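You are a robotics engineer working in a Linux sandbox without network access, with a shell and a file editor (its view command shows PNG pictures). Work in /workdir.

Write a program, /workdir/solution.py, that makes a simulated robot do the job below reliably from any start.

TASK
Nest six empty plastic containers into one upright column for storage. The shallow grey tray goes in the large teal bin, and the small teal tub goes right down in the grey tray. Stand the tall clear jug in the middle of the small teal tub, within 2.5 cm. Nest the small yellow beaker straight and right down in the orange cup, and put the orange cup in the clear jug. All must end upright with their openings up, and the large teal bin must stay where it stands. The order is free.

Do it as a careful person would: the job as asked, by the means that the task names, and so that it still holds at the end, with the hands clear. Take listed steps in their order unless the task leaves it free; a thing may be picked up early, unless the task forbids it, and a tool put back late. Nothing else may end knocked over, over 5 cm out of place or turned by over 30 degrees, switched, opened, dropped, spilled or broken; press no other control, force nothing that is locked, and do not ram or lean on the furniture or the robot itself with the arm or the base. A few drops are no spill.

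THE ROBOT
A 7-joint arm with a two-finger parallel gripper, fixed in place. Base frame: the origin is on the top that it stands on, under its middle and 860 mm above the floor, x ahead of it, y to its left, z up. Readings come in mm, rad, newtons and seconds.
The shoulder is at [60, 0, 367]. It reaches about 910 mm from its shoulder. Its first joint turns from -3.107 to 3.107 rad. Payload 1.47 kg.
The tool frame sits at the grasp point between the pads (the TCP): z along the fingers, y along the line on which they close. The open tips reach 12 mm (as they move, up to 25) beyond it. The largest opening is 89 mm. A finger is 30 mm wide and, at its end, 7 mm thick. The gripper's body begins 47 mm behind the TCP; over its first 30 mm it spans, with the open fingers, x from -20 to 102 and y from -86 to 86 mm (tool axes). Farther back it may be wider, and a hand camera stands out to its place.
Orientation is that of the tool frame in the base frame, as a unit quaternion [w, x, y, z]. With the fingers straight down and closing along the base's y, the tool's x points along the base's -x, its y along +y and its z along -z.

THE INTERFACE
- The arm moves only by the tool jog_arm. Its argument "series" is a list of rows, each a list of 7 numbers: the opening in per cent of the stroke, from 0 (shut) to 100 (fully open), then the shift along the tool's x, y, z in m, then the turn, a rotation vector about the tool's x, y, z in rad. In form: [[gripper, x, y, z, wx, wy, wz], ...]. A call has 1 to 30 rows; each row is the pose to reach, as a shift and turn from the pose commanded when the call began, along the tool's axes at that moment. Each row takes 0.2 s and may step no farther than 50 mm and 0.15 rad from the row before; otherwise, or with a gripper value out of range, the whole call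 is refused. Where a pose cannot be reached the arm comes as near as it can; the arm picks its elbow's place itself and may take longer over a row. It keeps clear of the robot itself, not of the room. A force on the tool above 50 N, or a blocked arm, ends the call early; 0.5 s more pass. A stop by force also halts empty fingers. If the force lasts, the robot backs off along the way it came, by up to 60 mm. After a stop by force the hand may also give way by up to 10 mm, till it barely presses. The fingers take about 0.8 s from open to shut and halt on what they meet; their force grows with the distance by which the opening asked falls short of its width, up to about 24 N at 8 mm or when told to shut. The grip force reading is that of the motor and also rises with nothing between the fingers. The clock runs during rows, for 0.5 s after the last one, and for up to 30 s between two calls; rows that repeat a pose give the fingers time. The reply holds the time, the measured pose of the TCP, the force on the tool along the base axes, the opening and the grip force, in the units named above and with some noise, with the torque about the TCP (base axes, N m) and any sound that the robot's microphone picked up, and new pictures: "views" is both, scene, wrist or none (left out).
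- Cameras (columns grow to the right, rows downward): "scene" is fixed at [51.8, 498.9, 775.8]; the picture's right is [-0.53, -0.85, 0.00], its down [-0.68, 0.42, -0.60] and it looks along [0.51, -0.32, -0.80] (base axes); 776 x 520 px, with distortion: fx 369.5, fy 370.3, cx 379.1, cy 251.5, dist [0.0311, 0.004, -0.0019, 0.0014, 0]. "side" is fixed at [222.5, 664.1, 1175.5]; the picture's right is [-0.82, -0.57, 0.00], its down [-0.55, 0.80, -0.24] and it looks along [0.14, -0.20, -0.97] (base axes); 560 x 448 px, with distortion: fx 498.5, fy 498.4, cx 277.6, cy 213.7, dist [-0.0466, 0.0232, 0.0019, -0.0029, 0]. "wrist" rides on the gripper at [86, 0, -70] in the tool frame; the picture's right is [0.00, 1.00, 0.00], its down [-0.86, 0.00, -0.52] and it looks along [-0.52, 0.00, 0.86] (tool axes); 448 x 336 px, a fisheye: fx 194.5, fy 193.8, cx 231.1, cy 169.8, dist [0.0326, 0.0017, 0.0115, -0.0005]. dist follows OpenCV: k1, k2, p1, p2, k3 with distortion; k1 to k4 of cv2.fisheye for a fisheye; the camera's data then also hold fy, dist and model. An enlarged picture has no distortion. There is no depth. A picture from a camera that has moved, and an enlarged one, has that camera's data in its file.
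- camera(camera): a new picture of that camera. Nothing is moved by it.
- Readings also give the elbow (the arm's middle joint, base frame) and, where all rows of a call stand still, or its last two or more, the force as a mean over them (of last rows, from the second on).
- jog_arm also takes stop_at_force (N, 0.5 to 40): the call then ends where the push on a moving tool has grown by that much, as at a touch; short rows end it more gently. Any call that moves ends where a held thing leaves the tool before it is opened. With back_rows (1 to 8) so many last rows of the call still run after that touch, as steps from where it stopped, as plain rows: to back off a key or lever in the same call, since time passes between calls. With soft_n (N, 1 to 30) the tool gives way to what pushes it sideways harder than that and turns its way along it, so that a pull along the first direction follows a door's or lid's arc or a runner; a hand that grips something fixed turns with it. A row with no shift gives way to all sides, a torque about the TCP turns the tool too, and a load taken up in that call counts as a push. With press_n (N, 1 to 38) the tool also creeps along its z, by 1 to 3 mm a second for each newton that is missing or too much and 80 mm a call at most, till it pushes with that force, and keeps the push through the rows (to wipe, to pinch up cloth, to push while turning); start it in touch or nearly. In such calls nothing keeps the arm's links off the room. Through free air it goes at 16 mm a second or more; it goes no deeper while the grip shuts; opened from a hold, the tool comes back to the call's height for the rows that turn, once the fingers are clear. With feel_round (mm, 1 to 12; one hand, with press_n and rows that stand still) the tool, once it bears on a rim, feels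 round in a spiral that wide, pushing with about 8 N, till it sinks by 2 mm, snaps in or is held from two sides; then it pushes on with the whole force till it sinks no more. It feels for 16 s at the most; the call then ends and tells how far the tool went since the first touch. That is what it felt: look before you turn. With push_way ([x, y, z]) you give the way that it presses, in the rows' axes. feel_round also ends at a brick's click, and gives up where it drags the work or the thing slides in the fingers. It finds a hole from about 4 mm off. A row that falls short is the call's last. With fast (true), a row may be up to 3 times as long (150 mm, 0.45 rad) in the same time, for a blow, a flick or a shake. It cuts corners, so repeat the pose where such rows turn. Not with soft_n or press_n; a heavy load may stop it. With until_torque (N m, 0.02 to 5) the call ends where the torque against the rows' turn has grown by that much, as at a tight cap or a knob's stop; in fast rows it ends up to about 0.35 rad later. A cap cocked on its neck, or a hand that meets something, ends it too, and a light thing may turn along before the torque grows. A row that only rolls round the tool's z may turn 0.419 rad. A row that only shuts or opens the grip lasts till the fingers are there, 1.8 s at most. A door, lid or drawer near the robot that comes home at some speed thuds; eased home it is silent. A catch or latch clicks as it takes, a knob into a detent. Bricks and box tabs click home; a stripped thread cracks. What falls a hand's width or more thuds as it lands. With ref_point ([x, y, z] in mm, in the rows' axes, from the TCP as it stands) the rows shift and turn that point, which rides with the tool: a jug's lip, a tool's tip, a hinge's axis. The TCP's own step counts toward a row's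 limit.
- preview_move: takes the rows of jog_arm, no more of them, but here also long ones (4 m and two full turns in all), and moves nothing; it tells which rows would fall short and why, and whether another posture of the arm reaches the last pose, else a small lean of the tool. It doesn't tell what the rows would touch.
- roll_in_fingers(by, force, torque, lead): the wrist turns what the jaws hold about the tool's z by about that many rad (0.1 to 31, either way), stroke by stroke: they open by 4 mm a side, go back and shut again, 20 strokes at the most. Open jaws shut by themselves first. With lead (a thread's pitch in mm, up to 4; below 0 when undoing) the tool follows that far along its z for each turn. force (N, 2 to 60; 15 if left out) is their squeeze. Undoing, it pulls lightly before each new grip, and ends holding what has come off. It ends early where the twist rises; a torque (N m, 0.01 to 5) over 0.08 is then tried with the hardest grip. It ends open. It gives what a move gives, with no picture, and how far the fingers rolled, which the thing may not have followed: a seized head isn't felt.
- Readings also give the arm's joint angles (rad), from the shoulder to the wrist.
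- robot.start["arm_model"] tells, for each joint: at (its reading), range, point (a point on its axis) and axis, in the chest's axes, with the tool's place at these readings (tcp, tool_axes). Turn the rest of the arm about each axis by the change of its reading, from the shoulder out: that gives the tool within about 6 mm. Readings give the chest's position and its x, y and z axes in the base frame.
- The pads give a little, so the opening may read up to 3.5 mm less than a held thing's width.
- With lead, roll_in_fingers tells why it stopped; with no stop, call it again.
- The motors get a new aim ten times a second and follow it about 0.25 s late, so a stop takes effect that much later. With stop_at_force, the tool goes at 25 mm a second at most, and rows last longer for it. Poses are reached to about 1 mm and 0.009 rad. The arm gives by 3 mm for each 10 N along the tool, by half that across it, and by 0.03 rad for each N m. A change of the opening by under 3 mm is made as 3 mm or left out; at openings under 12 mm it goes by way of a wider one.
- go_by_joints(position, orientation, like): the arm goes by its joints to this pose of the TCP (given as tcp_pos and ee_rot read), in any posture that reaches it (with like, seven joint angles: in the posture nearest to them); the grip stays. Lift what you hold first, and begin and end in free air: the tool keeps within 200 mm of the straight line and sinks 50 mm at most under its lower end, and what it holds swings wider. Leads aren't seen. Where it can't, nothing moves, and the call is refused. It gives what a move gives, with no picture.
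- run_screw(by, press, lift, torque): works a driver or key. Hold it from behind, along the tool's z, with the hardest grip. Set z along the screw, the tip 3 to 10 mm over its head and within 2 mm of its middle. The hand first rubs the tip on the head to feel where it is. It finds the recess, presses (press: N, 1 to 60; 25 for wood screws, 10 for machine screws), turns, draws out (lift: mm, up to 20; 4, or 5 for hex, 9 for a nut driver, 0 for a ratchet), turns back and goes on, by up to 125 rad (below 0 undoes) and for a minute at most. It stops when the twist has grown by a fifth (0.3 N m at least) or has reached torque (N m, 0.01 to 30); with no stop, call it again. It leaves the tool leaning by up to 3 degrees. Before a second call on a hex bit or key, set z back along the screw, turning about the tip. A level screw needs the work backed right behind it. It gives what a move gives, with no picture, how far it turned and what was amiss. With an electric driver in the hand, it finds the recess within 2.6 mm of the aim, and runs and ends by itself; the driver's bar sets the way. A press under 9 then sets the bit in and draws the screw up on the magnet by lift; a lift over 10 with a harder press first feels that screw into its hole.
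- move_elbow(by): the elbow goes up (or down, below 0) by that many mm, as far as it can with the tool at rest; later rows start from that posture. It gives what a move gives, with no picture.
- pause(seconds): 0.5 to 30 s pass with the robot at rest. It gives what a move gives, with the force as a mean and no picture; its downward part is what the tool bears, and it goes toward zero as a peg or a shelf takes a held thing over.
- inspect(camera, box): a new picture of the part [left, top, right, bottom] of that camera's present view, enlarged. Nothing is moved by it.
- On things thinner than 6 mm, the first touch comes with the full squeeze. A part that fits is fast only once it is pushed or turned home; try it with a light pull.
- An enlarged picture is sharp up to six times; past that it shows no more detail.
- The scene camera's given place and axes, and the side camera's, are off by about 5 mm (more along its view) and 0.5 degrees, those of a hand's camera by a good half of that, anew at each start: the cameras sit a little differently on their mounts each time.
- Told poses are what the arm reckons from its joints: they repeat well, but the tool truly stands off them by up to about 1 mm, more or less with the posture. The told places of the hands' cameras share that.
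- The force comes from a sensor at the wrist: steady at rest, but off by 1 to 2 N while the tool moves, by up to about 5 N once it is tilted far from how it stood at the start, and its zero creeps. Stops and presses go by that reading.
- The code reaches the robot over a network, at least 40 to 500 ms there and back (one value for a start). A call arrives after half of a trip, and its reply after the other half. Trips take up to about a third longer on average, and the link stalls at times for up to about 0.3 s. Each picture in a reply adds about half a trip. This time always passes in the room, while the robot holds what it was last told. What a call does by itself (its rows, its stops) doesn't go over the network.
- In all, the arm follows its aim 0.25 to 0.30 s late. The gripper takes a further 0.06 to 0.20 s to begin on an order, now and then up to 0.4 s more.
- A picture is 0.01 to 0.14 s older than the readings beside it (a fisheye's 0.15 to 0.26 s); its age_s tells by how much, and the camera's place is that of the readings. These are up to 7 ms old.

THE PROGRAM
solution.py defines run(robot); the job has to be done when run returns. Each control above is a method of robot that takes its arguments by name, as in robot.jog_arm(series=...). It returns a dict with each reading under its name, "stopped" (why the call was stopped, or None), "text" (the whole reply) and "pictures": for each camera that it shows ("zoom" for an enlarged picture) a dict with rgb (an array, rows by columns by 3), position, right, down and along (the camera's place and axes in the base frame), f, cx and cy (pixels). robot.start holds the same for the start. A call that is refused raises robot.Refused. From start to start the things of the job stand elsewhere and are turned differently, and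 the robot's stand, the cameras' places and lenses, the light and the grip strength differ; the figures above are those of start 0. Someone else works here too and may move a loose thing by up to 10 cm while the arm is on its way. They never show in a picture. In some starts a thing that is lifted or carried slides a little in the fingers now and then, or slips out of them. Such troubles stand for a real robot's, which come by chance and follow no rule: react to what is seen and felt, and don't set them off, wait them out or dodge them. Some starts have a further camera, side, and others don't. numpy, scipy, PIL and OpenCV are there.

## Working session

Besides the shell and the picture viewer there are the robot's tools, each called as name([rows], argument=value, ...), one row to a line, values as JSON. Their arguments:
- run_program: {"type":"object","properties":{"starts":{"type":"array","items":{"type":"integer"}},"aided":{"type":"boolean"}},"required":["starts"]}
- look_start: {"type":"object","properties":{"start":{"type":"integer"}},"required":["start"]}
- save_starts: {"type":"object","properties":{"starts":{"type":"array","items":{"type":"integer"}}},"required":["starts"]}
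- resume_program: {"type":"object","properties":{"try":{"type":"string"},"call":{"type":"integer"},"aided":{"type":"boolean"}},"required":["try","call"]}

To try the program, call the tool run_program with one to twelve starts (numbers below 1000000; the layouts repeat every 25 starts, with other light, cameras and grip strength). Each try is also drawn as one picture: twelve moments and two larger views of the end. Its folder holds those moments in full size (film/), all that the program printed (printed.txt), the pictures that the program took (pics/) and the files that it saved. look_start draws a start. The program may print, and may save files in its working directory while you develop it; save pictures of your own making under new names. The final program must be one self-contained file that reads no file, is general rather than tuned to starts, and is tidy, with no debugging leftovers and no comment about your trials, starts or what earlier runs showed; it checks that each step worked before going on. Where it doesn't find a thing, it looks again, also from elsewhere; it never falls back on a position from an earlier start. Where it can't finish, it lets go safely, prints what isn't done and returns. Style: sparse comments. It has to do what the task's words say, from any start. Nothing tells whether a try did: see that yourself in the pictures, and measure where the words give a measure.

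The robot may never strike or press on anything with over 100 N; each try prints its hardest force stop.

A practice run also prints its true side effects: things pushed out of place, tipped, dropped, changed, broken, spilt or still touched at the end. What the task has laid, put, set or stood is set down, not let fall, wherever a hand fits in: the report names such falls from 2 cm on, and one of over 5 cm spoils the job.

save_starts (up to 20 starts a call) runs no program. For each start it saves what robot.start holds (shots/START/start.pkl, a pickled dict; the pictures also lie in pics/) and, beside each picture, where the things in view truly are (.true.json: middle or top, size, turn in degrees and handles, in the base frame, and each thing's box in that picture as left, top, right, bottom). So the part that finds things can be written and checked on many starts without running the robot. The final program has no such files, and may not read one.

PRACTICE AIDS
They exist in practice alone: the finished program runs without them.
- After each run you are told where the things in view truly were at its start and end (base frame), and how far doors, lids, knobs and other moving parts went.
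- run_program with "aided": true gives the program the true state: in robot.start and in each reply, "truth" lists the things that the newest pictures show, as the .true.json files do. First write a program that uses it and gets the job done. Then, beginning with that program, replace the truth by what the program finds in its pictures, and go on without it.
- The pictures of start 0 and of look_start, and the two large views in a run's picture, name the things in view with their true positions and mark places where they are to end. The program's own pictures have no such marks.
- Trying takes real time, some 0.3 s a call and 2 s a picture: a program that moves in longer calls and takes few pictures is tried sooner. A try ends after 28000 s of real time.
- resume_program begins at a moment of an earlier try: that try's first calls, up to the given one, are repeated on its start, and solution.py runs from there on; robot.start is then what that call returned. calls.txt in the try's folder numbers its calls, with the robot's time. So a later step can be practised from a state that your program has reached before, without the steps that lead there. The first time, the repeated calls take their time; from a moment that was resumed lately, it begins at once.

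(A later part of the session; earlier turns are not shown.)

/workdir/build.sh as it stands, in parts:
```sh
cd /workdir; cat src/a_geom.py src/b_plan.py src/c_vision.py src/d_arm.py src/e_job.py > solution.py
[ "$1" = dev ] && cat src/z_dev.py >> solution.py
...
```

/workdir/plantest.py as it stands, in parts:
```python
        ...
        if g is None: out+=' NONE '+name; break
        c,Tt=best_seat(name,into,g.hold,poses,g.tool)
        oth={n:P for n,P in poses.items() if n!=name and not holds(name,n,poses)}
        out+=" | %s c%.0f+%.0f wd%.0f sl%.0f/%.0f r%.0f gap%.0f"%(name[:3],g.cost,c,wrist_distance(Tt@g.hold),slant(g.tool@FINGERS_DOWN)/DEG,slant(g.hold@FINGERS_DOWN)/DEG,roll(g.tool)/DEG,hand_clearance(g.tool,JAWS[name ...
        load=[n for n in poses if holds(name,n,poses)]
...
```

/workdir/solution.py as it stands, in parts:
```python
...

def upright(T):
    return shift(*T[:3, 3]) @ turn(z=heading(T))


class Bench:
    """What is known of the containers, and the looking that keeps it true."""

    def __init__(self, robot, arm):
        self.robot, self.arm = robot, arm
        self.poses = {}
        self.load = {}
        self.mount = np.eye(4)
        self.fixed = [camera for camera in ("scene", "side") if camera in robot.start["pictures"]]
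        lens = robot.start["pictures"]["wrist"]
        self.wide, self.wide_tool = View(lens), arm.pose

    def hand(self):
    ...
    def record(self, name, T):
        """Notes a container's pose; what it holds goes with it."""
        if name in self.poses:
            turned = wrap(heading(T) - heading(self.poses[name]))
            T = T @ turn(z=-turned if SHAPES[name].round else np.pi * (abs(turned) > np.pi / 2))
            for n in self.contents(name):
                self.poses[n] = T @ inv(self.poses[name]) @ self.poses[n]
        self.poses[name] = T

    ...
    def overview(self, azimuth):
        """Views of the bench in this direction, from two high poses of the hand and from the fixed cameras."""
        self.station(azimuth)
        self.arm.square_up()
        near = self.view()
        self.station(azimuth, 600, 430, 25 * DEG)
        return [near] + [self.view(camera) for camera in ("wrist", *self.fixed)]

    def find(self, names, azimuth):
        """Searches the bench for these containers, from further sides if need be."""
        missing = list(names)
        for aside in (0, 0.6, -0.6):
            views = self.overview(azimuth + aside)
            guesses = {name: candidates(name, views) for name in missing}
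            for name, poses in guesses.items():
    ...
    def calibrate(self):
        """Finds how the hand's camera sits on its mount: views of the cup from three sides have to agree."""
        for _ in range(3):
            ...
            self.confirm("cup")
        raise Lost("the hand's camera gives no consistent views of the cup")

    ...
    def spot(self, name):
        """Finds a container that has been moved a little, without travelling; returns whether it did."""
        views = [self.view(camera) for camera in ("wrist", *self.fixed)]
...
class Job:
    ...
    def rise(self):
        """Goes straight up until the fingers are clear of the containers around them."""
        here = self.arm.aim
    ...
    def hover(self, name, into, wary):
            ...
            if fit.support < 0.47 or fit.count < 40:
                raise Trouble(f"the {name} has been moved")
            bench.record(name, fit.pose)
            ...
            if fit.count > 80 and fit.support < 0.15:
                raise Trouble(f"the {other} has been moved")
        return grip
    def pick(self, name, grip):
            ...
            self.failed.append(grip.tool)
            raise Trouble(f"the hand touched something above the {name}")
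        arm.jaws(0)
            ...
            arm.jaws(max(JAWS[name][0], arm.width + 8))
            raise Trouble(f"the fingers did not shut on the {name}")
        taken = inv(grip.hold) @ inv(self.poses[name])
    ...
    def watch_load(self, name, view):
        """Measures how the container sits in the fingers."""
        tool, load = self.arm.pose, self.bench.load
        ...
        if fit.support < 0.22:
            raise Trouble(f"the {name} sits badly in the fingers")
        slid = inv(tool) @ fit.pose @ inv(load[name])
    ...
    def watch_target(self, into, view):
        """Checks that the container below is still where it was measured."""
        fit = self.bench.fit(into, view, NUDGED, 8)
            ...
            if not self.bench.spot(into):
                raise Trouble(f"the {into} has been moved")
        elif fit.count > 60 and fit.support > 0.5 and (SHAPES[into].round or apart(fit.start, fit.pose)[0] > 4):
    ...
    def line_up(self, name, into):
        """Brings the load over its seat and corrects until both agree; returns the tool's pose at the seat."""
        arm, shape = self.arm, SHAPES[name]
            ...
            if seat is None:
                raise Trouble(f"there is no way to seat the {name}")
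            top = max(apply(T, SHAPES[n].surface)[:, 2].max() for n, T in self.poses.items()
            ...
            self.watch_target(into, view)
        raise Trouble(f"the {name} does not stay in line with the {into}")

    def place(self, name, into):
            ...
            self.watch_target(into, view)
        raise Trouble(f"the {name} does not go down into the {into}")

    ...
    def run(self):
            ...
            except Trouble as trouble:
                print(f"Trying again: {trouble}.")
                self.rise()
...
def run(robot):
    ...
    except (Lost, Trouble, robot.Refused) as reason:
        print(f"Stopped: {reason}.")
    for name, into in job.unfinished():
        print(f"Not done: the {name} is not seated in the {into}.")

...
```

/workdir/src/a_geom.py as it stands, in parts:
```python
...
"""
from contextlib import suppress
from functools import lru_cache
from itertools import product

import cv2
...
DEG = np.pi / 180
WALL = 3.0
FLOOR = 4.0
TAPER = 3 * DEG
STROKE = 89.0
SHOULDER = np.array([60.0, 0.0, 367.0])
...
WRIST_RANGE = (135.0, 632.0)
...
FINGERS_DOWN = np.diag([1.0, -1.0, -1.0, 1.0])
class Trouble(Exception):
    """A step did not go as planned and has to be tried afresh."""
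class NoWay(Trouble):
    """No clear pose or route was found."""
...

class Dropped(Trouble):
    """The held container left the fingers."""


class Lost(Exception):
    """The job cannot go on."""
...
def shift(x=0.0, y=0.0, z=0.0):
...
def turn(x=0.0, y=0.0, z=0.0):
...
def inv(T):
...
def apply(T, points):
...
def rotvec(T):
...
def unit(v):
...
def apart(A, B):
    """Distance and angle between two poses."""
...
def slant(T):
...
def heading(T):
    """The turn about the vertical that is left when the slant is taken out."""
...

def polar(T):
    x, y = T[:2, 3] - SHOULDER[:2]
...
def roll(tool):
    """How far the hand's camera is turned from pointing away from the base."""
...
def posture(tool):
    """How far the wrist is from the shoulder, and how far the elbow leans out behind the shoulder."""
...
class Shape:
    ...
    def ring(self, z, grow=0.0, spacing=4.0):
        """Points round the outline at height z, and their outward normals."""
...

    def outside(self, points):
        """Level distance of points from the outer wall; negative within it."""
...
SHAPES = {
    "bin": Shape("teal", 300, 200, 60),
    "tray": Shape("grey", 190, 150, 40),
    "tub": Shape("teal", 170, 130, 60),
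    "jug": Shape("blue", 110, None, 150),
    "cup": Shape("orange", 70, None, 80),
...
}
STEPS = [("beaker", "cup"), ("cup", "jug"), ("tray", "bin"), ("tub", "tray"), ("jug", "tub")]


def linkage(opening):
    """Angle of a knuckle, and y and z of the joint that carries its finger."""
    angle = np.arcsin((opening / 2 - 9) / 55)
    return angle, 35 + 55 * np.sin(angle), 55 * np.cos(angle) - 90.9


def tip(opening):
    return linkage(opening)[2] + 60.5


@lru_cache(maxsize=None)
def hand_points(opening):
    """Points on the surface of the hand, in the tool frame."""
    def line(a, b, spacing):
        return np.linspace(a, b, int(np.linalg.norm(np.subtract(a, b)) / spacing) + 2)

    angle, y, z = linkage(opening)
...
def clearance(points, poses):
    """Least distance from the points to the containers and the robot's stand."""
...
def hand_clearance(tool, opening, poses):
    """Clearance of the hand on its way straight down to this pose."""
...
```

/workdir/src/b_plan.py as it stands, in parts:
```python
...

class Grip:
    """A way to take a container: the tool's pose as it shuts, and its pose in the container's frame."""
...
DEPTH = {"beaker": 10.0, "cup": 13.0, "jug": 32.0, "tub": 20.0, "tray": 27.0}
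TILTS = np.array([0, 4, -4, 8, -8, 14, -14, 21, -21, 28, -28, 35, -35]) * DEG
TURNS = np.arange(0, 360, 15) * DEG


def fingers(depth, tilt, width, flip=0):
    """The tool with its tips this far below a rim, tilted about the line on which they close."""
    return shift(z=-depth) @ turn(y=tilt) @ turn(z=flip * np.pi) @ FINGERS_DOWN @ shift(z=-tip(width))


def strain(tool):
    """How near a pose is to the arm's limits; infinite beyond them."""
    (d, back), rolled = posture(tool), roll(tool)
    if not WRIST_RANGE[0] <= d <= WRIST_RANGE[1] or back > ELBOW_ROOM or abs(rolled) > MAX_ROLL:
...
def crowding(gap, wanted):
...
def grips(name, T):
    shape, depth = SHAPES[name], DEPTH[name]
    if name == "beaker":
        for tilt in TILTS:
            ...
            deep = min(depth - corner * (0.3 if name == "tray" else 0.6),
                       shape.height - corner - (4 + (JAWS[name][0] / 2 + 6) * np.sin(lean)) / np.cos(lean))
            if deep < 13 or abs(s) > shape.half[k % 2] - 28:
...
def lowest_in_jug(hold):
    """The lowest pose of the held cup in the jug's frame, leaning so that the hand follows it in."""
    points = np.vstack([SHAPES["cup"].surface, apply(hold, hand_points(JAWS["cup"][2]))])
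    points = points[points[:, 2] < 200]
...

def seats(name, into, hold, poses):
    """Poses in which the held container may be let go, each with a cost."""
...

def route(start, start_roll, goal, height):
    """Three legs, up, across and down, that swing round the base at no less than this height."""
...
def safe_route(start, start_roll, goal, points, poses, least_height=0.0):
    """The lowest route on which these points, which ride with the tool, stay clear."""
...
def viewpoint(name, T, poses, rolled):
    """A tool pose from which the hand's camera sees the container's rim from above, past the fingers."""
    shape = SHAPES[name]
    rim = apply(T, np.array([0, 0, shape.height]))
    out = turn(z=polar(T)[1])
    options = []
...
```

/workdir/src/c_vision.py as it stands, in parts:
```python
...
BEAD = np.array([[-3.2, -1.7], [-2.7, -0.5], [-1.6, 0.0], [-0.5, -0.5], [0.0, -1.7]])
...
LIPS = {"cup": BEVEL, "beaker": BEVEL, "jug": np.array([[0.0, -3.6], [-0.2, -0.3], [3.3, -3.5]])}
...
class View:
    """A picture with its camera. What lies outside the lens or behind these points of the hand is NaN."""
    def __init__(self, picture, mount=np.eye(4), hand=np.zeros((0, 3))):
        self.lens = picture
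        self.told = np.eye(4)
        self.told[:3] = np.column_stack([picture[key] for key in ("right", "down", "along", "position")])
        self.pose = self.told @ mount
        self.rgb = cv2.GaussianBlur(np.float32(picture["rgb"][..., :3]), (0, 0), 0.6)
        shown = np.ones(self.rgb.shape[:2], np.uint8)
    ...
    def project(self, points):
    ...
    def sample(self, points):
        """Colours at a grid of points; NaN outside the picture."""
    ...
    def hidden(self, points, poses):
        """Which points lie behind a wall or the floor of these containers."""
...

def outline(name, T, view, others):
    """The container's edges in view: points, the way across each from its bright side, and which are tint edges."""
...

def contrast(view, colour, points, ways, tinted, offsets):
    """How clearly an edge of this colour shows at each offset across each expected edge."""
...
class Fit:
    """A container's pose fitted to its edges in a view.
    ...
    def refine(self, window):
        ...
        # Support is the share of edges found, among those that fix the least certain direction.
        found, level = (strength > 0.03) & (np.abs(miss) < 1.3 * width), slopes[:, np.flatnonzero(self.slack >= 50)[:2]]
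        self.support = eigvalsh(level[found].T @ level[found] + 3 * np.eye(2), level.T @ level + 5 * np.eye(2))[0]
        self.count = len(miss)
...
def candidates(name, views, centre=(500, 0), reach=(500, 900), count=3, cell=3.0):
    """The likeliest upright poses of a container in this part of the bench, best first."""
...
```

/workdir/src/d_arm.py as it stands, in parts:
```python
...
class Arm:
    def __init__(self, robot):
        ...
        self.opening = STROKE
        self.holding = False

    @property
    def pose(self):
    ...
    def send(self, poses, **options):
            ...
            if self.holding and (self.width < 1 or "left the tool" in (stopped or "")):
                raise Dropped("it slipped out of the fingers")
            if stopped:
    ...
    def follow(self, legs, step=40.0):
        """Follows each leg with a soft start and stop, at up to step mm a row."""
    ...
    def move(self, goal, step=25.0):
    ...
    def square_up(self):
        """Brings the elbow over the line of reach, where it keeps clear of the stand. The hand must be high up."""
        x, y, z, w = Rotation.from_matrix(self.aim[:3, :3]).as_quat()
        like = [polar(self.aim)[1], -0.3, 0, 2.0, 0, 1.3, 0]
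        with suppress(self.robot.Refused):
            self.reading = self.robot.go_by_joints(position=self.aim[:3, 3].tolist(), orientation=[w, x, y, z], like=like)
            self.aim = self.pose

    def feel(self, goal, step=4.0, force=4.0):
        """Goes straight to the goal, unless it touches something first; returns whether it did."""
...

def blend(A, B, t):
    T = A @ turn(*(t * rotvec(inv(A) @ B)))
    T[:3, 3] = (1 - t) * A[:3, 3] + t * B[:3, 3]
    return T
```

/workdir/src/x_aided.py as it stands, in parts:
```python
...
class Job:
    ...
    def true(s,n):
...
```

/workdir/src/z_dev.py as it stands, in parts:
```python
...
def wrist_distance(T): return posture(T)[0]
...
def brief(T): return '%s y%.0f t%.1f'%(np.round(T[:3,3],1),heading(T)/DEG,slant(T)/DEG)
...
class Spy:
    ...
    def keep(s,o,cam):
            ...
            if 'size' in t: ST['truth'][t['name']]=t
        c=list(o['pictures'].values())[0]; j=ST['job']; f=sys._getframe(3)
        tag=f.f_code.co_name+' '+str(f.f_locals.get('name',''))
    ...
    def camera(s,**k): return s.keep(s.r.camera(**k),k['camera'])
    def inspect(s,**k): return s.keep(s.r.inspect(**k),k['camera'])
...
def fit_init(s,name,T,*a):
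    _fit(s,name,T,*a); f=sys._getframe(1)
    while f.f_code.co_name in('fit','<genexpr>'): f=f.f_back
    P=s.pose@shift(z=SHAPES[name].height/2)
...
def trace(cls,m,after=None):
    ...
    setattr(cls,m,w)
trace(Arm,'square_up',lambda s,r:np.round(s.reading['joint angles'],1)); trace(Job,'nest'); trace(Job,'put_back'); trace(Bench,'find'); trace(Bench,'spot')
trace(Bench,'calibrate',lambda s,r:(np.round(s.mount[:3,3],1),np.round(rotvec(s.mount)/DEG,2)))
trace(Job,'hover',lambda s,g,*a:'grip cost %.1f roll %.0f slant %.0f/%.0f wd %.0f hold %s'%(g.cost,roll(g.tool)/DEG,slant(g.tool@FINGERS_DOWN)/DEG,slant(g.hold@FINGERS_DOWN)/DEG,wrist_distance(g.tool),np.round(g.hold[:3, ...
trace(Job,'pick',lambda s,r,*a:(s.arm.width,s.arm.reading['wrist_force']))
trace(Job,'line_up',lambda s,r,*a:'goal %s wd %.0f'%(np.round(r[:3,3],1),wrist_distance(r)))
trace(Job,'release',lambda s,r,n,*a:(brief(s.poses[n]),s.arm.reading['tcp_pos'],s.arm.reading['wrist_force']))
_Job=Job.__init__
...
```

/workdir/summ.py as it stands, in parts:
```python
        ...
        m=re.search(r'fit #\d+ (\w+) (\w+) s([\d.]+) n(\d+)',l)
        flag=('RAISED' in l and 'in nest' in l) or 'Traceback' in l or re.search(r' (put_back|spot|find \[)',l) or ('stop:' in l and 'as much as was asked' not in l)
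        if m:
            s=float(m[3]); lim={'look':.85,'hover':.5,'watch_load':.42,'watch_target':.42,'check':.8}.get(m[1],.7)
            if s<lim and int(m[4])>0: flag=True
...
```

View /workdir/start0/pics/000_scene.png

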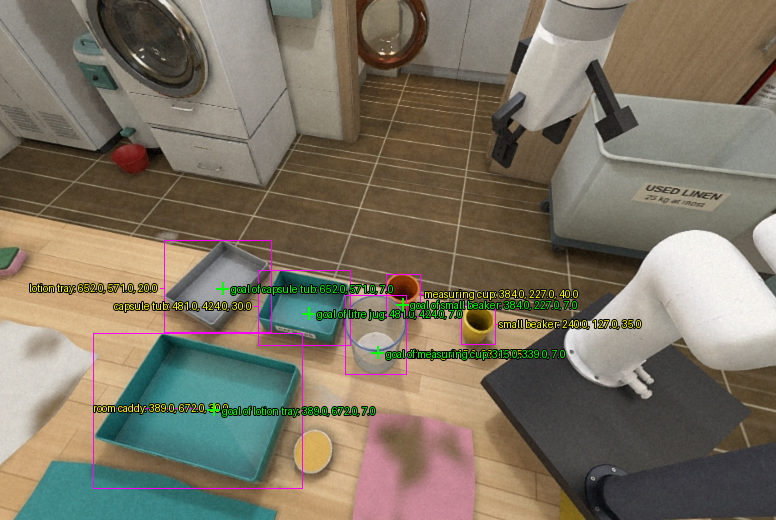

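```bash
cd /workdir && mkdir -p old && cp -r src old/src_ctx4 && python3 - <<'EOF'
import re
def sub(path, old, new, count=1):
    s=open(path).read()
    assert s.count(old)>=1, (path, old)
    assert count!=1 or s.count(old)==1, (path, old, s.count(old))
    open(path,'w').write(s.replace(old,new))

A='src/a_geom.py'
sub(A,"from contextlib import suppress\nfrom functools import lru_cache\nfrom itertools import product\n",
 "from collections import namedtuple\nfrom contextlib import suppress\nfrom functools import lru_cache\nfrom itertools import combinations_with_replacement, product\n")
sub(A,'''class Dropped(Trouble):
    """The held container left the fingers."""


''','')
sub(A,'''def polar(T):''','''def upright(T):
    return shift(*T[:3, 3]) @ turn(z=heading(T))


def lying(T):
    return slant(T) > 60 * DEG


def blend(A, B, t):
    T = A @ turn(*(t * rotvec(inv(A) @ B)))
    T[:3, 3] = (1 - t) * A[:3, 3] + t * B[:3, 3]
    return T


def polar(T):''')
sub(A,'''    def outside(self, points):''','''    def middle(self, T):
        return apply(T, np.array([0, 0, self.height / 2]))

    def on_side(self, x, y, yaw):
        """The pose of a round container that lies here on the bench, with its opening towards yaw."""
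        level = self.corner - self.taper * self.height / 2 - 1
        return shift(x, y, level) @ turn(z=yaw) @ turn(y=np.pi / 2 - TAPER) @ shift(z=-self.height / 2)

    def outside(self, points):''')
sub(A,'''("tub", "tray"), ("jug", "tub")]
''','''("tub", "tray"), ("jug", "tub")]
SMALL = ("cup", "beaker")


def holds(outer, inner, poses):
    """Whether one container stands within another, directly or not."""
    if outer == inner or outer not in poses or inner not in poses:
        return False
    local = (inv(poses[outer]) @ poses[inner])[:3, 3]
    return SHAPES[inner].span < SHAPES[outer].span and SHAPES[outer].outside(local) < -15 and -8 < local[2] < 40


def around(name, poses):
    """The poses of all but this container and its contents."""
    return {n: T for n, T in poses.items() if n != name and not holds(name, n, poses)}


# ---------------------------------------------------------------- the hand
''')

B='src/b_plan.py'
s=open(B).read()
i=s.index('class Grip:'); j=s.index('TILTS = ')
s=s[:i]+'''# The opening to approach with, the widths of a good grip, the opening to let go with, and the tips' depth.
Jaws = namedtuple("Jaws", "wide least most loose depth")
JAWS = {
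    "beaker": Jaws(78, 54, 62, 65, 10),
    "cup": Jaws(27, 5, 17, 18, 13),
    "jug": Jaws(32, 1.5, 9, 16, 32),
    "tub": Jaws(26, 1.5, 5.5, 12, 20),
    "tray": Jaws(28, 1.5, 5.5, 12, 27),
    "lying": Jaws(89, 48, 72, 82, 45),
}
'''+s[j:]
s=s.replace('''TURNS = np.arange(0, 360, 15) * DEG

''','''TURNS = np.arange(0, 360, 15) * DEG


class Grip:
    """A way to take a container: the tool's pose as it shuts, and its pose in the container's frame."""

    def __init__(self, tool, hold, cost):
        self.tool, self.hold, self.cost = tool, hold, cost
        self.jaws = self.seat = None

''')
s=s.replace('''    shape, depth = SHAPES[name], DEPTH[name]
    if name == "beaker":''','''    shape, depth = SHAPES[name], JAWS[name].depth
    if lying(T):
        # Across the body and aslant, so that the hand is still above the bench once the container is upright.
        down = turn(z=np.arctan2(-T[2, 1], -T[2, 0]))
        for tilt, flip in product(np.array([35, 45, 55, 65]) * DEG, (0, 1)):
            hold = shift(7, 0, shape.height) @ fingers(shape.height / 2, -tilt, 2 * shape.corner - 4, flip)
            yield Grip(T @ down @ hold, hold, ((tilt - 50 * DEG) / (15 * DEG)) ** 2)
    elif name == "beaker":''')
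s=s.replace("(4 + (JAWS[name][0] / 2 + 6)","(4 + (JAWS[name].wide / 2 + 6)").replace('JAWS["cup"][2]','JAWS["cup"].loose')
i=s.index('def seats('); j=s.index('def route(')
s=s[:i]+'''def free_spots(name, poses):
    """Upright poses on the stretch of bench between the containers, each with a cost."""
    shape, others = SHAPES[name], around(name, poses)
    here = shape.middle(poses[name])[:2]
    for (A, B), share in product(combinations_with_replacement(others.values(), 2), (0.03, 0.2, 0.4, 0.6)):
        way = share * ((A + B)[:2, 3] / 2 - here)
        T = shift(*(here + way))
        if not any(holds(n, name, {n: P, name: T}) for n, P in others.items()):
            yield T, np.linalg.norm(way) / 100 + crowding(clearance(apply(T, shape.surface), others) - 12, 40)


def seats(name, into, hold, poses):
    """Poses in which the held container may be let go, each with a cost. With into None they are on the bench."""
    if into is None:
        for (T, cost), yaw in product(sorted(free_spots(name, poses), key=lambda spot: spot[1])[:20], TURNS):
            yield T @ turn(z=yaw), cost
        return
    floor = poses[into] @ shift(z=FLOOR)
    if name == "tray":
        for u, v, flip in product(range(-42, 43, 7), (0, 6, -6, 12, -12), (0, np.pi)):
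            T = floor @ shift(u, v) @ turn(z=flip)
            yield T, (u / 40) ** 2 + (v / 9) ** 2 + max(0, polar(T)[0] - 680) / 20
    elif name == "tub":
        for flip in (0, np.pi):
            yield floor @ turn(z=flip), 0.0
    else:
        inner = shift(z=FLOOR)
        if name == "cup":
            inner = lowest_in_jug(hold)
        elif name == "beaker":
            lowest = apply(hold, hand_points(58))[:, 2].min()
            inner = shift(z=max(FLOOR, SHAPES["cup"].height - lowest))
        for yaw in TURNS:
            yield poses[into] @ turn(z=yaw) @ inner, 0.0


def best_seat(name, into, hold, loose, poses, near=None):
    """The cheapest seat, as (cost, pose of the container).

    Given the tool's present pose as near, seats close to it are favoured and may lean a little for reach.
    """
    snug = name in SMALL
    others = {n: T for n, T in around(name, poses).items() if not (snug and n == into)}
    ranked = []
    for (T, cost), lean in product(seats(name, into, hold, poses), (0,) if snug or near is None else (0, 2, 4)):
        azimuth = polar(T)[1]
        T = T @ turn(*T[:3, :3].T @ [np.sin(azimuth), -np.cos(azimuth), 0] * lean * DEG)
        cost += lean ** 2 + strain(T @ hold) + strain(shift(z=70) @ T @ hold)
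        if near is not None:
            cost += 0.3 * (roll(T @ hold) - roll(near)) ** 2
        ranked.append((cost, T))
    best = (np.inf, None)
    for cost, T in sorted(ranked, key=lambda entry: entry[0]):
        if cost >= best[0]:
            break
        cost += crowding(hand_clearance(T @ hold, loose, others), 14 if snug else 8)
        if cost < best[0]:
            best = (cost, T)
    return best


def best_grip(name, into, poses, failed):
    """The cheapest grip that also lets the container be seated; failed ones are avoided."""
    jaws, others = JAWS["lying" if lying(poses[name]) else name], around(name, poses)
    ranked = []
    for grip in grips(name, poses[name]):
        grip.cost += strain(grip.tool)
        if grip.cost < np.inf:
            near = [apart(grip.tool, tool) for tool in failed]
            grip.cost += 6 * sum(d < 25 and angle < 0.4 for d, angle in near)
            ranked.append(grip)
    best, best_cost, seated = None, np.inf, {}
    for grip in sorted(ranked, key=lambda g: g.cost):
        if grip.cost >= best_cost:
            break
        cost = grip.cost + crowding(hand_clearance(grip.tool, jaws.wide, others), 14)
        cost += crowding(hand_clearance(grip.tool, jaws.wide, {name: poses[name]}), 5)
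        if cost >= best_cost:
            continue
        key = grip.hold.round(3).tobytes()
        if key not in seated:
            seated[key] = best_seat(name, into, grip.hold, jaws.loose, poses)
        if cost + seated[key][0] < best_cost:
            best, best_cost = grip, cost + seated[key][0]
            best.jaws, best.seat = jaws, seated[key][1]
    if best is None:
        raise NoWay(f"there is no way to grip the {name}")
    return best


'''+s[j:]
s=s.replace("    rim = apply(T, np.array([0, 0, shape.height]))\n","    rim = shape.middle(T) + [0, 0, shape.height / 2]\n")
open(B,'w').write(s)

C='src/c_vision.py'
sub(C,'''        self.told = np.eye(4)
        self.told[:3] = np.column_stack([picture[key] for key in ("right", "down", "along", "position")])
        self.pose = self.told @ mount
''','''        told = np.eye(4)
        told[:3] = np.column_stack([picture[key] for key in ("right", "down", "along", "position")])
        self.pose = told @ mount
''')
s=open(C).read()
i=s.index('def outline('); j=s.index('def contrast(')
s=s[:i]+'''def upright_edges(name, T, view):
    """The rim, foot and floor of a container that is seen from above."""
    shape, up = SHAPES[name], np.array([0, 0, 1.0])
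    eye = apply(inv(T), view.eye)
    foot, out = shape.ring(0, 0, max(2.5, shape.span / 25))
    section = LIPS.get(name, BEAD)
    lip = foot[:, None] + out[:, None] * section[:, :1] + up * (shape.height + section[:, 1:])

    def across(points):
        return unit(np.cross(points - eye, np.cross(up, out)))

    def beyond(a, b):
        return ((a - eye) * across(b)).sum(1)

    extent = (lip * across(lip.mean(1))[:, None]).sum(2)
    outer, inner = (lip[np.arange(len(lip)), pick(extent, 1)] for pick in (np.argmax, np.argmin))
    bottom = foot - out * (shape.taper * shape.height + 0.6) + up * 0.5
    floor = foot - out * 4.4 + up * 5.5
    backed = beyond(bottom, outer) > 1
    clear, everywhere = name == "jug", np.ones(len(foot), bool)
    through = floor + (eye - floor) * (shape.height - FLOOR) / (eye[2] - FLOOR)
    edges = [(outer, 1, ~backed | clear, everywhere), (inner, -1, everywhere & clear, everywhere),
             (bottom, 1, everywhere, (beyond(bottom, outer) > 3) & (not clear)),
             (floor, 1, ~everywhere, (shape.outside(through) < -WALL - 4) & (not shape.round))]
    points = apply(T, np.vstack([p[shown] for p, _, _, shown in edges]))
    ways = np.vstack([sign * across(p)[shown] for p, sign, _, shown in edges]) @ T[:3, :3].T
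    return points, ways, np.concatenate([kind[shown] for _, _, kind, shown in edges])


def lying_edges(name, T, view):
    """The silhouette of a round container on its side."""
    shape = SHAPES[name]
    rings = [shape.ring(0.5, -shape.taper * shape.height - 0.6), shape.ring(shape.height, -1.3),
             shape.ring(shape.height - 3.6, 1.0)]
    corners = apply(T, np.vstack([ring for ring, _ in rings]))
    corners = corners[cv2.convexHull(np.float32(view.project(corners)), returnPoints=False)[:, 0]]
    sides = [np.linspace(a, b, int(np.linalg.norm(b - a) / 2.5) + 2) for a, b in zip(corners, np.roll(corners, -1, 0))]
    points, along = np.vstack([side[:-1] for side in sides]), np.vstack([np.diff(side, axis=0) for side in sides])
    return points, unit(np.cross(along, points - view.eye)), np.ones(len(points), bool)


def outline(name, T, view, others):
    """The container's edges in view: points, the way across each from its bright side, and which are tint edges."""
    points, ways, tinted = (lying_edges if lying(T) else upright_edges)(name, T, view)
    keep = np.isfinite(view.sample(points[None])[0, :, 0]) & ~view.hidden(points, others)
    keep &= points[:, 2] > -20
    return points[keep], ways[keep], tinted[keep]


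'''+s[j:]
s=s.replace('''        found, level = (strength > 0.03) & (np.abs(miss) < 1.3 * width), slopes[:, np.flatnonzero(self.slack >= 50)[:2]]
''','''        found = (strength > 0.03) & (np.abs(miss) < 1.3 * width)
        level = slopes[:, np.flatnonzero(self.slack >= 50)[:2]]
''')
open(C,'w').write(s.rstrip('\n')+'\n\n')

D='src/d_arm.py'
s=open(D).read()
s=s[:s.index('\n\ndef blend')]
s=s.replace('''                raise Dropped("it slipped out of the fingers")''','''                self.holding = False
                raise Trouble("the load slipped out of the fingers")''')
s=s.replace('''        like = [polar(self.aim)[1], -0.3, 0, 2.0, 0, 1.3, 0]
        with suppress(self.robot.Refused):
            self.reading = self.robot.go_by_joints(position=self.aim[:3, 3].tolist(), orientation=[w, x, y, z], like=like)
''','''        with suppress(self.robot.Refused):
            self.reading = self.robot.go_by_joints(position=self.aim[:3, 3].tolist(), orientation=[w, x, y, z],
                                                   like=[polar(self.aim)[1], -0.3, 0, 2.0, 0, 1.3, 0])
''')
open(D,'w').write(s)
EOF
cat > src/e_job.py <<'EOF'


# ---------------------------------------------------------------- the bench

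# Slack of a fit along x, y and z and about them.
STANDING = (99, 99, 15, 0.05, 0.05, 99)
ASKEW = (99, 99, 30, 30, 30, 99)
NUDGED = (99, 99, 0.3, 0.05, 0.05, 99)
RESTING = (99, 99, 2, 0.05, 0.05, 99)
PINCHED = (50, 1.5, 50, 2, 50, 2)


class Bench:
    """What is known of the containers, and the looking that keeps it true.

    Poses are in the base frame; those of the load, outermost first, are in the tool frame.
    """

    def __init__(self, robot, arm):
        self.robot, self.arm = robot, arm
        self.poses = {}
        self.load = {}
        self.mount = np.eye(4)
        self.fixed = [camera for camera in ("scene", "side") if camera in robot.start["pictures"]]
        self.first = [View(picture, hand=self.hand()) for picture in robot.start["pictures"].values()]
        self.wide, self.wide_tool = View(robot.start["pictures"]["wrist"]), arm.pose
        self.seen = None

    def hand(self):
        return apply(self.arm.pose, hand_points(round(self.arm.width)))

    def view(self, camera="wrist"):
        picture = self.robot.camera(camera=camera)["pictures"][camera]
        return View(picture, self.mount if camera == "wrist" else np.eye(4), self.hand())

    def close_up(self, name):
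        points = apply(self.wide_tool @ inv(self.arm.pose) @ self.poses[name], SHAPES[name].surface)
        pixels, size = self.wide.project(points), np.array(self.wide.rgb.shape[1::-1])
        corners = np.clip(pixels.min(0) - 18, 0, size - 40), np.clip(pixels.max(0) + 18, 40, size)
        picture = self.robot.inspect(camera="wrist", box=np.int32(corners).ravel().tolist())["pictures"]["zoom"]
        return View(picture, self.mount, self.hand())

    def contents(self, name):
        return [n for n in SHAPES if holds(name, n, self.poses)]

    def record(self, name, T):
        """Notes a container's pose; what it holds goes with it."""
        if name in self.poses:
            turned = heading(inv(self.poses[name]) @ T)
            T = T @ turn(z=-turned if SHAPES[name].round else np.pi * (abs(turned) > np.pi / 2))
            for n in self.contents(name):
                self.poses[n] = T @ inv(self.poses[name]) @ self.poses[n]
        self.poses[name] = T

    def fit(self, name, view, slack, span, T=None):
        shape, T = SHAPES[name], self.poses[name] if T is None else T
        others = {n: P for n, P in self.poses.items() if n != name}
        others.update({n: self.arm.pose @ P for n, P in self.load.items()})
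        if lying(T):
            return Fit(name, T, view, around(name, self.poses), shift(*shape.middle(T)), slack, span)
        slack = (*slack[:5], 0.05) if shape.round else slack
        return Fit(name, T, view, others, T @ shift(z=shape.height), slack, span)

    def measure(self, name, view):
        """The best fit near the container's last pose: standing, or else askew or on its side."""
        shape, T = SHAPES[name], self.poses[name]
        fits = [self.fit(name, view, STANDING, 20, T if lying(T) else upright(T))]
        if fits[0].support < 0.85 and not shape.round:
            fits.append(self.fit(name, view, ASKEW, 20))
        elif fits[0].support < 0.72 and name in SMALL:
            x, y, _ = shape.middle(T)
            fits += [self.fit(name, view, RESTING, 25, shape.on_side(x, y, yaw)) for yaw in TURNS[::3]]
        return max(fits, key=lambda fit: fit.support * fit.count)

    def travel(self, goal, least_height=0.0):
        points = [hand_points(round(width)) for width in {self.arm.width, max(self.arm.width, self.arm.opening)}]
        points += [apply(P, SHAPES[n].surface) for n, P in self.load.items()]
        legs = safe_route(self.arm.aim, self.arm.roll, goal, np.vstack(points), self.poses, least_height)
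        self.arm.follow(legs, 32 if self.load else 42)

    def bring_camera(self, goal, least_height):
        self.arm.opening = STROKE
        with suppress(Short):
            self.travel(goal, least_height)

    def look(self, name, rolled=0.0):
        """Measures a container from close above; returns whether it is there."""
        for _ in range(3):
            before = self.poses[name]
            self.bring_camera(viewpoint(name, before, self.poses, rolled), 200)
            self.seen = self.close_up(name)
            fit = self.measure(name, self.seen)
            if fit.support < 0.72 or fit.count < 60 or fit.pose[2, 3] < -15:
                return False
            self.record(name, fit.pose)
            if apart(before, self.poses[name])[0] < 15:
                break
        return True

    def station(self, azimuth, radius=380, height=450, tilt=5 * DEG):
        place = shift(SHOULDER[0]) @ turn(z=azimuth) @ shift(radius, 0, height)
        self.bring_camera(place @ turn(y=-tilt) @ FINGERS_DOWN, 400)

    def overview(self, azimuth):
        """Views of the bench in this direction, from two high poses of the hand and from the fixed cameras."""
        self.station(azimuth)
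        self.arm.square_up()
        near = self.view()
        self.station(azimuth, 600, 430, 25 * DEG)
        return [near] + [self.view(camera) for camera in ("wrist", *self.fixed)]

    def find(self, names, azimuth):
        """Searches the bench for these containers, from further sides if need be."""
        missing = list(names)
        for aside in (0, 0.6, -0.6):
            views = self.overview(azimuth + aside)
            guesses = {name: candidates(name, views) for name in missing}
            for name, poses in guesses.items():
                self.record(name, poses[0])
            missing = [name for name, poses in guesses.items() if not any(self.holds_up(name, T) for T in poses)]
            if not missing:
                return
        raise Lost(f"not found: {', '.join(missing)}")

    def holds_up(self, name, T):
        self.record(name, T)
        try:
            return self.look(name)
        except NoWay:
            return False

    def survey(self):
        azimuths = [polar(candidates(name, self.first, count=1)[0])[1] for name in SHAPES]
        self.find(SHAPES, np.median(azimuths) + 0.1)
        self.calibrate()
        for T in self.poses.values():
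            T[2, 3] = 0

    def calibrate(self):
        """Finds how the hand's camera sits on its mount: views of the cup from three sides have to agree."""
        for _ in range(3):
            slopes, misses = [], []
            for rolled in (0.0, 1.6, -1.6):
                if self.look("cup", rolled):
                    slopes.append(np.hstack([-self.seen.pose[:3, :3], np.eye(3, 2)]))
                    misses.append(self.poses["cup"][:3, 3])
            if len(slopes) == 3:
                answer, misfit = np.linalg.lstsq(np.vstack(slopes), np.concatenate(misses), rcond=None)[:2]
                if misfit.sum() < 12:
                    self.mount = shift(*answer[:3])
                    return
            self.confirm("cup")
        raise Lost("the hand's camera gives no consistent views of the cup")

    def shows(self, inner):
        """Whether the last close view shows this container inside the one that was looked at."""
        fit = self.fit(inner, self.seen, STANDING, 20)
        if fit.support < 0.6 or fit.count < 30:
            return False
        self.record(inner, fit.pose)
        return True

    def confirm(self, name):
        """Measures a container afresh, with a cup or beaker in it, and searches for what is not there."""
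        azimuth = polar(self.poses[name])[1]
        if name == "tray" and holds("tray", "tub", self.poses):
            return
        if not self.look(name):
            self.find([name], azimuth)
        if SHAPES[name].round and not lying(self.poses[name]):
            for inner in self.contents(name):
                if not (self.shows(inner) or any(self.look(name, r) and self.shows(inner) for r in (1.2, -1.2))):
                    self.find([inner], azimuth)
                    self.confirm(inner)
                    break

    def review(self):
        """Measures everything afresh."""
        self.station(polar(self.arm.aim)[1])
        self.arm.square_up()
        for name in ("bin", "tub", "tray", "jug", "cup", "beaker"):
            if not any(holds(outer, name, self.poses) for outer in ("jug", "cup")):
                self.confirm(name)

    def spot(self, name):
        """Finds a container that has been moved a little, without travelling; returns whether it did."""
        views = [self.view(camera) for camera in ("wrist", *self.fixed)]
        for T in candidates(name, views, self.poses[name][:2, 3], (300, 300)):
            fit = self.fit(name, views[0], STANDING, 16, T)
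            if fit.support > 0.6 and fit.count > 50:
                self.record(name, fit.pose)
                return True
        return False


# ---------------------------------------------------------------- the job

class Job:
    def __init__(self, robot):
        self.arm = Arm(robot)
        self.bench = Bench(robot, self.arm)
        self.poses = self.bench.poses
        self.troubles = (Trouble, robot.Refused)
        self.grip = None
        self.failed = []
        self.wary = True

    def seated(self, name, into):
        if not holds(into, name, self.poses):
            return False
        local = inv(self.poses[into]) @ self.poses[name]
        centred = name != "jug" or np.hypot(*local[:2, 3]) < 15
        return centred and local[2, 3] < FLOOR + 4 and slant(self.poses[name]) < 4 * DEG

    def unfinished(self):
        return [(name, into) for name, into in STEPS if not self.seated(name, into)]

    def rise(self):
        """Goes straight up until the fingers are clear of the containers around them."""
        here = self.arm.aim
        tops = [T[2, 3] + SHAPES[n].height for n, T in self.poses.items()
                if SHAPES[n].outside(apply(inv(T), here[:3, 3])) < 70]
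        height = max(tops, default=0) + 55 - here[2, 3]
        if height > 25:
            self.arm.follow([[shift(z=20) @ here]], 8)
        if height > 0:
            self.arm.move(shift(z=height) @ here)

    def give_up_grip(self, reason):
        self.failed.append(self.grip.tool)
        raise Trouble(reason)

    def hover(self, name):
        """Brings the open fingers just above the grip, and makes sure that nothing below them has been moved."""
        bench, grip = self.bench, self.grip
        self.arm.opening = grip.jaws.wide
        for _ in range(3):
            try:
                bench.travel(shift(z=grip.jaws.depth + 22) @ grip.tool, 190 * (self.arm.aim[2, 3] > 190))
            except (NoWay, Short):
                self.give_up_grip(f"the hand does not get to the {name}")
            view, before = bench.view(), self.poses[name]
            fit = bench.fit(name, view, RESTING, 12)
            if fit.support < 0.47 or fit.count < 40:
                self.give_up_grip(f"the {name} is not below the fingers")
            bench.record(name, fit.pose)
            grip.tool = self.poses[name] @ inv(before) @ grip.tool
            if posture(grip.tool)[0] > WRIST_RANGE[1] + 3:
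                raise Trouble(f"the {name} has been moved")
            if apart(before, self.poses[name])[0] < 5:
                break
        for other, T in around(name, self.poses).items():
            nested = any(holds(outer, other, self.poses) for outer in self.poses)
            if self.wary and not nested and apart(T, grip.tool)[0] < 300:
                fit = bench.fit(other, view, NUDGED, 10)
                if fit.count > 80 and fit.support < 0.15:
                    raise Trouble(f"the {other} has been moved")

    def pick(self, name):
        arm, grip, jaws = self.arm, self.grip, self.grip.jaws
        arm.move(shift(z=jaws.depth + 12) @ grip.tool)
        if arm.feel(grip.tool, 5):
            self.give_up_grip(f"the hand touched something above the {name}")
        arm.jaws(0)
        if not jaws.least < arm.width < jaws.most:
            arm.jaws(max(jaws.wide, arm.width + 8))
            self.give_up_grip(f"the fingers did not shut on the {name}")
        taken = inv(grip.hold) @ inv(self.poses[name])
        self.bench.load = {n: taken @ self.poses.pop(n) for n in [name] + self.bench.contents(name)}
        arm.holding = True
        arm.move(shift(z=25) @ arm.aim, 12)

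    def watch_load(self, name, view):
        """Measures how the container sits in the fingers."""
        tool, load = self.arm.pose, self.bench.load
        fit = Fit(name, tool @ load[name], view, self.poses, tool, PINCHED, 10)
        if fit.support < 0.5:
            wider = Fit(name, tool @ load[name], view, self.poses, tool, PINCHED, 25)
            fit = wider if wider.support > fit.support + 0.1 else fit
        if fit.support < 0.22:
            self.give_up_grip(f"the {name} sits badly in the fingers")
        slid = inv(tool) @ fit.pose @ inv(load[name])
        load.update({n: slid @ P for n, P in load.items()})

    def watch_target(self, into, view):
        """Checks that the container below is still where it was measured."""
        fit = self.bench.fit(into, view, NUDGED, 8)
        if fit.count > 60 and fit.support < 0.3:
            self.arm.move(shift(z=110) @ self.arm.aim)
            if not self.bench.spot(into):
                raise Trouble(f"the {into} has been moved")
        elif fit.count > 60 and fit.support > 0.5 and (SHAPES[into].round or apart(fit.start, fit.pose)[0] > 4):
            self.bench.record(into, fit.pose)

    def watch(self, name, into):
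        view = self.bench.view()
        self.watch_load(name, view)
        self.watch_target(into, view)

    def line_up(self, name, into):
        """Brings the load over its seat and corrects until both agree; returns the tool's pose at the seat."""
        arm, shape = self.arm, SHAPES[name]
        for attempt in range(6):
            hold = inv(self.bench.load[name])
            seat = best_seat(name, into, hold, self.grip.jaws.loose, self.poses, arm.aim)[1]
            if seat is None:
                self.give_up_grip(f"there is no way to seat the {name}")
            top = max(apply(T, SHAPES[n].surface)[:, 2].max() for n, T in self.poses.items()
                      if n == into or holds(n, into, self.poses))
            above = shift(z=top + 14 - apply(seat, shape.surface)[:, 2].min()) @ seat @ hold
            off, angle = apart(arm.aim, above)
            if attempt and off < 4 and angle < 2 * DEG:
                arm.move(above)
                return seat @ hold
            self.bench.travel(above)
            self.watch(name, into)
        self.give_up_grip(f"the {name} does not stay in line with the {into}")

    def insert(self, name, into):
        arm = self.arm
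        self.watch_load(name, self.bench.view())
        for _ in range(3):
            goal = self.line_up(name, into)
            above = arm.aim
            if not arm.feel(shift(z=9) @ goal, 5):
                # In the jug the hand would touch first, and its knuckles need room to spread.
                tight = name == "cup"
                if arm.feel(shift(z=-2 if tight else -5) @ goal, 2, 3) and tight:
                    arm.move(shift(z=2) @ arm.aim)
                return
            arm.move(above)
            self.watch(name, into)
        self.give_up_grip(f"the {name} does not go down into the {into}")

    def set_down(self):
        """Lowers the load until it bears on something."""
        lowest = min(apply(self.arm.aim @ P, SHAPES[n].surface)[:, 2].min() for n, P in self.bench.load.items())
        self.arm.feel(shift(z=-lowest - 10) @ self.arm.aim, 3, 3)

    def release(self):
        """Lets go, and expects the load to stand upright on the floor below it."""
        arm, load = self.arm, self.bench.load
        name, held = next(iter(load.items()))
        x, y, _ = SHAPES[name].middle(arm.pose @ held)
        floors = [T[2, 3] + FLOOR for n, T in self.poses.items() if holds(n, name, {n: T, name: shift(x, y, T[2, 3])})]
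        standing = shift(x, y, max(floors, default=0)) @ turn(z=heading(arm.pose @ held))
        self.poses.update({n: standing @ inv(held) @ P for n, P in load.items()})
        self.bench.load, arm.holding = {}, False
        arm.jaws(max(self.grip.jaws.loose, arm.width + 5))

    def take(self, name, into):
        self.grip = best_grip(name, into, self.poses, self.failed)
        self.hover(name)
        self.pick(name)

    def stand_up(self, name):
        self.take(name, None)
        try:
            self.bench.travel(shift(z=25) @ self.grip.seat @ self.grip.hold)
        except (NoWay, Short):
            self.give_up_grip(f"the {name} cannot be turned upright from this grip")
        self.set_down()
        self.release()
        self.rise()
        self.bench.confirm(name)

    def nest(self, name, into):
        for part in (into, name):
            self.bench.confirm(part)
            if lying(self.poses[part]):
                self.stand_up(part)
                return
        self.take(name, into)
        self.insert(name, into)
        self.release()
        self.rise()
        if name == "jug":
            self.bench.look(into)
        self.bench.confirm(into if name in SMALL else name)
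        if not self.seated(name, into):
            raise Trouble(f"the {name} is not seated in the {into}")

    def recover(self):
        """Puts back what is still held, and gets the hand clear."""
        with suppress(*self.troubles):
            if self.arm.holding:
                self.bench.travel(shift(z=30) @ self.grip.tool)
        with suppress(*self.troubles):
            if self.arm.holding:
                self.set_down()
        with suppress(*self.troubles):
            if self.bench.load:
                self.release()
            self.rise()

    def run(self):
        look, surveyed = self.bench.survey, False
        for _ in range(20):
            try:
                if look:
                    look()
                look, surveyed = None, True
                if not self.unfinished():
                    return
                self.nest(*self.unfinished()[0])
                self.wary = True
            except self.troubles as trouble:
                print(f"Trying again: {trouble}.")
                self.recover()
                look, self.wary = self.bench.review if surveyed else self.bench.survey, False
        raise Lost("too many attempts")


def run(robot):
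    job = Job(robot)
    try:
        job.run()
    except Lost as reason:
        print(f"Stopped: {reason}.")
    for name, into in job.unfinished():
        print(f"Not done: the {name} is not seated in the {into}.")
EOF
python3 - <<'EOF'
s=open('/workdir/src/z_dev.py').read()
s=s.replace("trace(Job,'put_back')","trace(Job,'recover'); trace(Job,'stand_up'); trace(Bench,'review')")
s=s.replace("trace(Job,'hover',lambda s,g,*a:'grip cost","trace(Job,'hover',lambda s,_,*a:(lambda g:'grip cost").replace("np.round(g.hold[:3,3])))","np.round(g.hold[:3,3])))(s.grip))")
s=s.replace("trace(Job,'release',lambda s,r,n,*a:(brief(s.poses[n]),s.arm.reading['tcp_pos']","trace(Job,'release',lambda s,r,*a:(s.arm.reading['tcp_pos']")
s=s.replace("while f.f_code.co_name in('fit','<genexpr>')","while f.f_code.co_name in('fit','<genexpr>','<listcomp>','measure')")
open('/workdir/src/z_dev.py','w').write(s)
s=open('/workdir/summ.py').read()
s=s.replace("put_back|spot","recover|stand_up|spot").replace("'check':.8","'shows':.75")
open('/workdir/summ.py','w').write(s)
s=open('/workdir/plantest.py').read()
s=s.replace("wrist_distance(Tt@g.hold)","posture(Tt@g.hold)[0]").replace("best_seat(name,into,g.hold,poses,g.tool)","best_seat(name,into,g.hold,g.jaws.loose,poses,g.tool)").replace("JAWS[name][0]","g.jaws.wide")
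open('/workdir/plantest.py','w').write(s)
EOF
sh build.sh && python3 plantest.py | cut -c1-250
```

```text
1277 solution.py
 0 | bea c0+0 wd335 sl4/4 r1 gap59 | cup c0+0 wd351 sl3/3 r-6 gap41 | tra c7+8 wd617 sl15/14 r-10 gap21 | tub c1+7 wd574 sl0/0 r-90 gap60 | jug c0+0 wd601 sl5/5 r-2 gap60 4.5s
 1 | bea c0+0 wd337 sl4/4 r-2 gap60 | cup c0+0 wd291 sl3/3 r5 gap15 | tra c2+1 wd530 sl12/7 r110 gap16 | tub c0+4 wd580 sl0/0 r81 gap60 | jug c0+0 wd596 sl3/3 r-1 gap60 3.0s
 2 | bea c0+0 wd333 sl0/0 r-32 gap17 | cup c0+0 wd363 sl3/3 r0 gap60 | tra c5+3 wd477 sl21/21 r2 gap24 | tub c0+4 wd583 sl0/0 r-1 gap60 | jug c0+0 wd598 sl3/3 r6 gap60 4.7s
 3 | bea c1+0 wd276 sl4/4 r-16 gap19 | cup c0+0 wd295 sl3/3 r-3 gap60 | tra c4+4 wd596 sl17/7 r108 gap11 | tub c0+7 wd594 sl0/0 r-90 gap60 | jug c0+1 wd602 sl9/9 r2 gap60 4.7s
 4 | bea c0+0 wd379 sl0/0 r6 gap46 | cup c0+0 wd354 sl3/3 r2 gap42 | tra c6+4 wd577 sl17/7 r110 gap8 | tub c0+5 wd582 sl0/0 r-20 gap38 | jug c0+0 wd600 sl5/5 r-3 gap60 5.1s
 5 | bea c0+0 wd345 sl0/0 r26 gap24 | cup c0+0 wd287 sl3/3 r3 gap22 | tra c8+8 wd548 sl21/21 r5 gap24 | tub c0+7 wd617 sl0/0 r-33 gap17 | jug c1+1 wd609 sl14/14 r7 gap60 6.7s
 6 | bea c7+0 wd275 sl21/21 r-3 gap20 | cup c0+0 wd239 sl3/3 r2 gap60 | tra c7+4 wd611 sl20/0 r-94 gap8 | tub c0+4 wd608 sl0/0 r-62 gap60 | jug c0+0 wd596 sl3/3 r-6 gap60 3.9s
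 7 | bea c2+0 wd280 sl8/8 r-6 gap22 | cup c0+0 wd226 sl3/3 r-6 gap57 | tra c6+1 wd508 sl15/0 r101 gap9 | tub c0+4 wd590 sl0/0 r79 gap60 | jug c0+0 wd589 sl3/3 r3 gap60 3.4s
 8 | bea c0+0 wd383 sl0/0 r-4 gap32 | cup c0+0 wd368 sl3/3 r-2 gap42 | tra c8+5 wd489 sl21/21 r9 gap24 | tub c0+4 wd613 sl0/0 r6 gap60 | jug c0+0 wd597 sl5/5 r7 gap60 5.3s
 9 | bea c0+0 wd374 sl4/4 r-3 gap60 | cup c0+0 wd341 sl3/3 r-1 gap60 | tra c5+2 wd527 sl28/28 r37 gap12 | tub c0+4 wd608 sl0/0 r-27 gap60 | jug c0+0 wd591 sl5/5 r-0 gap60 3.3s
10 | bea c3+0 wd349 sl14/14 r-3 gap38 | cup c0+0 wd225 sl3/3 r-0 gap37 | tra c4+5 wd595 sl22/21 r33 gap17 | tub c0+5 wd604 sl0/0 r30 gap60 | jug c1+0 wd602 sl14/14 r-10 gap60 5.0s
11 | bea c1+0 wd302 sl8/8 r-4 gap30 | cup c0+0 wd350 sl3/3 r4 gap60 | tra c1+2 wd537 sl15/14 r-32 gap21 | tub c0+4 wd590 sl0/0 r7 gap60 | jug c0+0 wd589 sl3/3 r1 gap60 3.8s
12 | bea c0+0 wd305 sl4/4 r-4 gap18 | cup c0+0 wd342 sl3/3 r4 gap60 | tra c7+1 wd530 sl17/7 r104 gap11 | tub c0+4 wd580 sl0/0 r-24 gap60 | jug c0+0 wd596 sl3/3 r-4 gap60 3.4s
13 | bea c0+0 wd284 sl4/4 r-35 gap31 | cup c0+0 wd295 sl3/3 r2 gap60 | tra c5+2 wd586 sl28/28 r-36 gap12 | tub c1+5 wd580 sl0/0 r92 gap60 | jug c0+0 wd596 sl3/3 r-2 gap60 3.4s
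14 | bea c1+0 wd314 sl4/4 r42 gap36 | cup c0+0 wd291 sl3/3 r3 gap30 | tra c4+1 wd485 sl22/21 r44 gap17 | tub c0+4 wd580 sl0/0 r-76 gap60 | jug c0+0 wd596 sl3/3 r-1 gap60 3.2s
15 | bea c0+0 wd387 sl0/0 r-47 gap14 | cup c0+0 wd364 sl3/3 r-6 gap41 | tra c8+5 wd539 sl21/21 r-1 gap24 | tub c1+4 wd559 sl0/0 r94 gap37 | jug c0+0 wd600 sl5/5 r-7 gap60 4.8s
16 | bea c1+0 wd387 sl8/8 r-3 gap49 | cup c0+0 wd303 sl3/3 r0 gap60 | tra c3+3 wd591 sl15/0 r-81 gap13 | tub c0+4 wd603 sl0/0 r26 gap60 | jug c0+0 wd595 sl3/3 r5 gap60 3.5s
17 | bea c0+0 wd329 sl0/0 r4 gap55 | cup c0+0 wd364 sl3/3 r1 gap45 | tra c11+5 wd539 sl21/21 r3 gap9 | tub c0+6 wd559 sl0/0 r6 gap60 | jug c0+0 wd600 sl5/5 r-7 gap60 4.7s
18 | bea c0+0 wd286 sl4/4 r-2 gap27 | cup c0+0 wd291 sl3/3 r-1 gap24 | tra c4+1 wd551 sl17/14 r125 gap14 | tub c0+4 wd580 sl0/0 r11 gap60 | jug c0+0 wd596 sl3/3 r-1 gap60 2.8s
19 | bea c1+0 wd375 sl4/4 r0 gap22 | cup c0+0 wd256 sl3/3 r4 gap60 | tra c2+1 wd488 sl21/21 r20 gap24 | tub c0+4 wd580 sl0/0 r-69 gap60 | jug c0+0 wd596 sl3/3 r3 gap60 3.3s
20 | bea c1+0 wd347 sl8/8 r2 gap43 | cup c0+0 wd341 sl3/3 r-3 gap23 | tra c4+2 wd520 sl22/21 r32 gap17 | tub c0+4 wd601 sl0/0 r34 gap60 | jug c0+0 wd598 sl3/3 r-1 gap60 3.3s
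21 | bea c0+0 wd333 sl0/0 r3 gap16 | cup c0+0 wd315 sl3/3 r-7 gap48 | tra c3+5 wd559 sl21/21 r-7 gap14 | tub c0+6 wd610 sl0/0 r-83 gap60 | jug c1+0 wd600 sl14/14 r7 gap60 5.5s
22 | bea c1+0 wd338 sl8/8 r-4 gap38 | cup c0+0 wd330 sl3/3 r3 gap60 | tra c2+1 wd520 sl5/0 r82 gap11 | tub c0+4 wd590 sl0/0 r-68 gap60 | jug c0+0 wd589 sl3/3 r2 gap60 3.0s
23 | bea c2+0 wd357 sl8/8 r5 gap60 | cup c0+0 wd291 sl3/3 r-1 gap16 | tra c1+1 wd512 sl0/0 r95 gap24 | tub c0+4 wd580 sl0/0 r-71 gap60 | jug c0+0 wd596 sl3/3 r-1 gap60 3.5s
24 | bea c0+0 wd367 sl0/0 r4 gap20 | cup c0+0 wd341 sl3/3 r-3 gap60 | tra c6+5 wd613 sl28/28 r-32 gap12 | tub c0+5 wd550 sl0/0 r-8 gap55 | jug c0+0 wd597 sl3/3 r-1 gap60 3.6s
```

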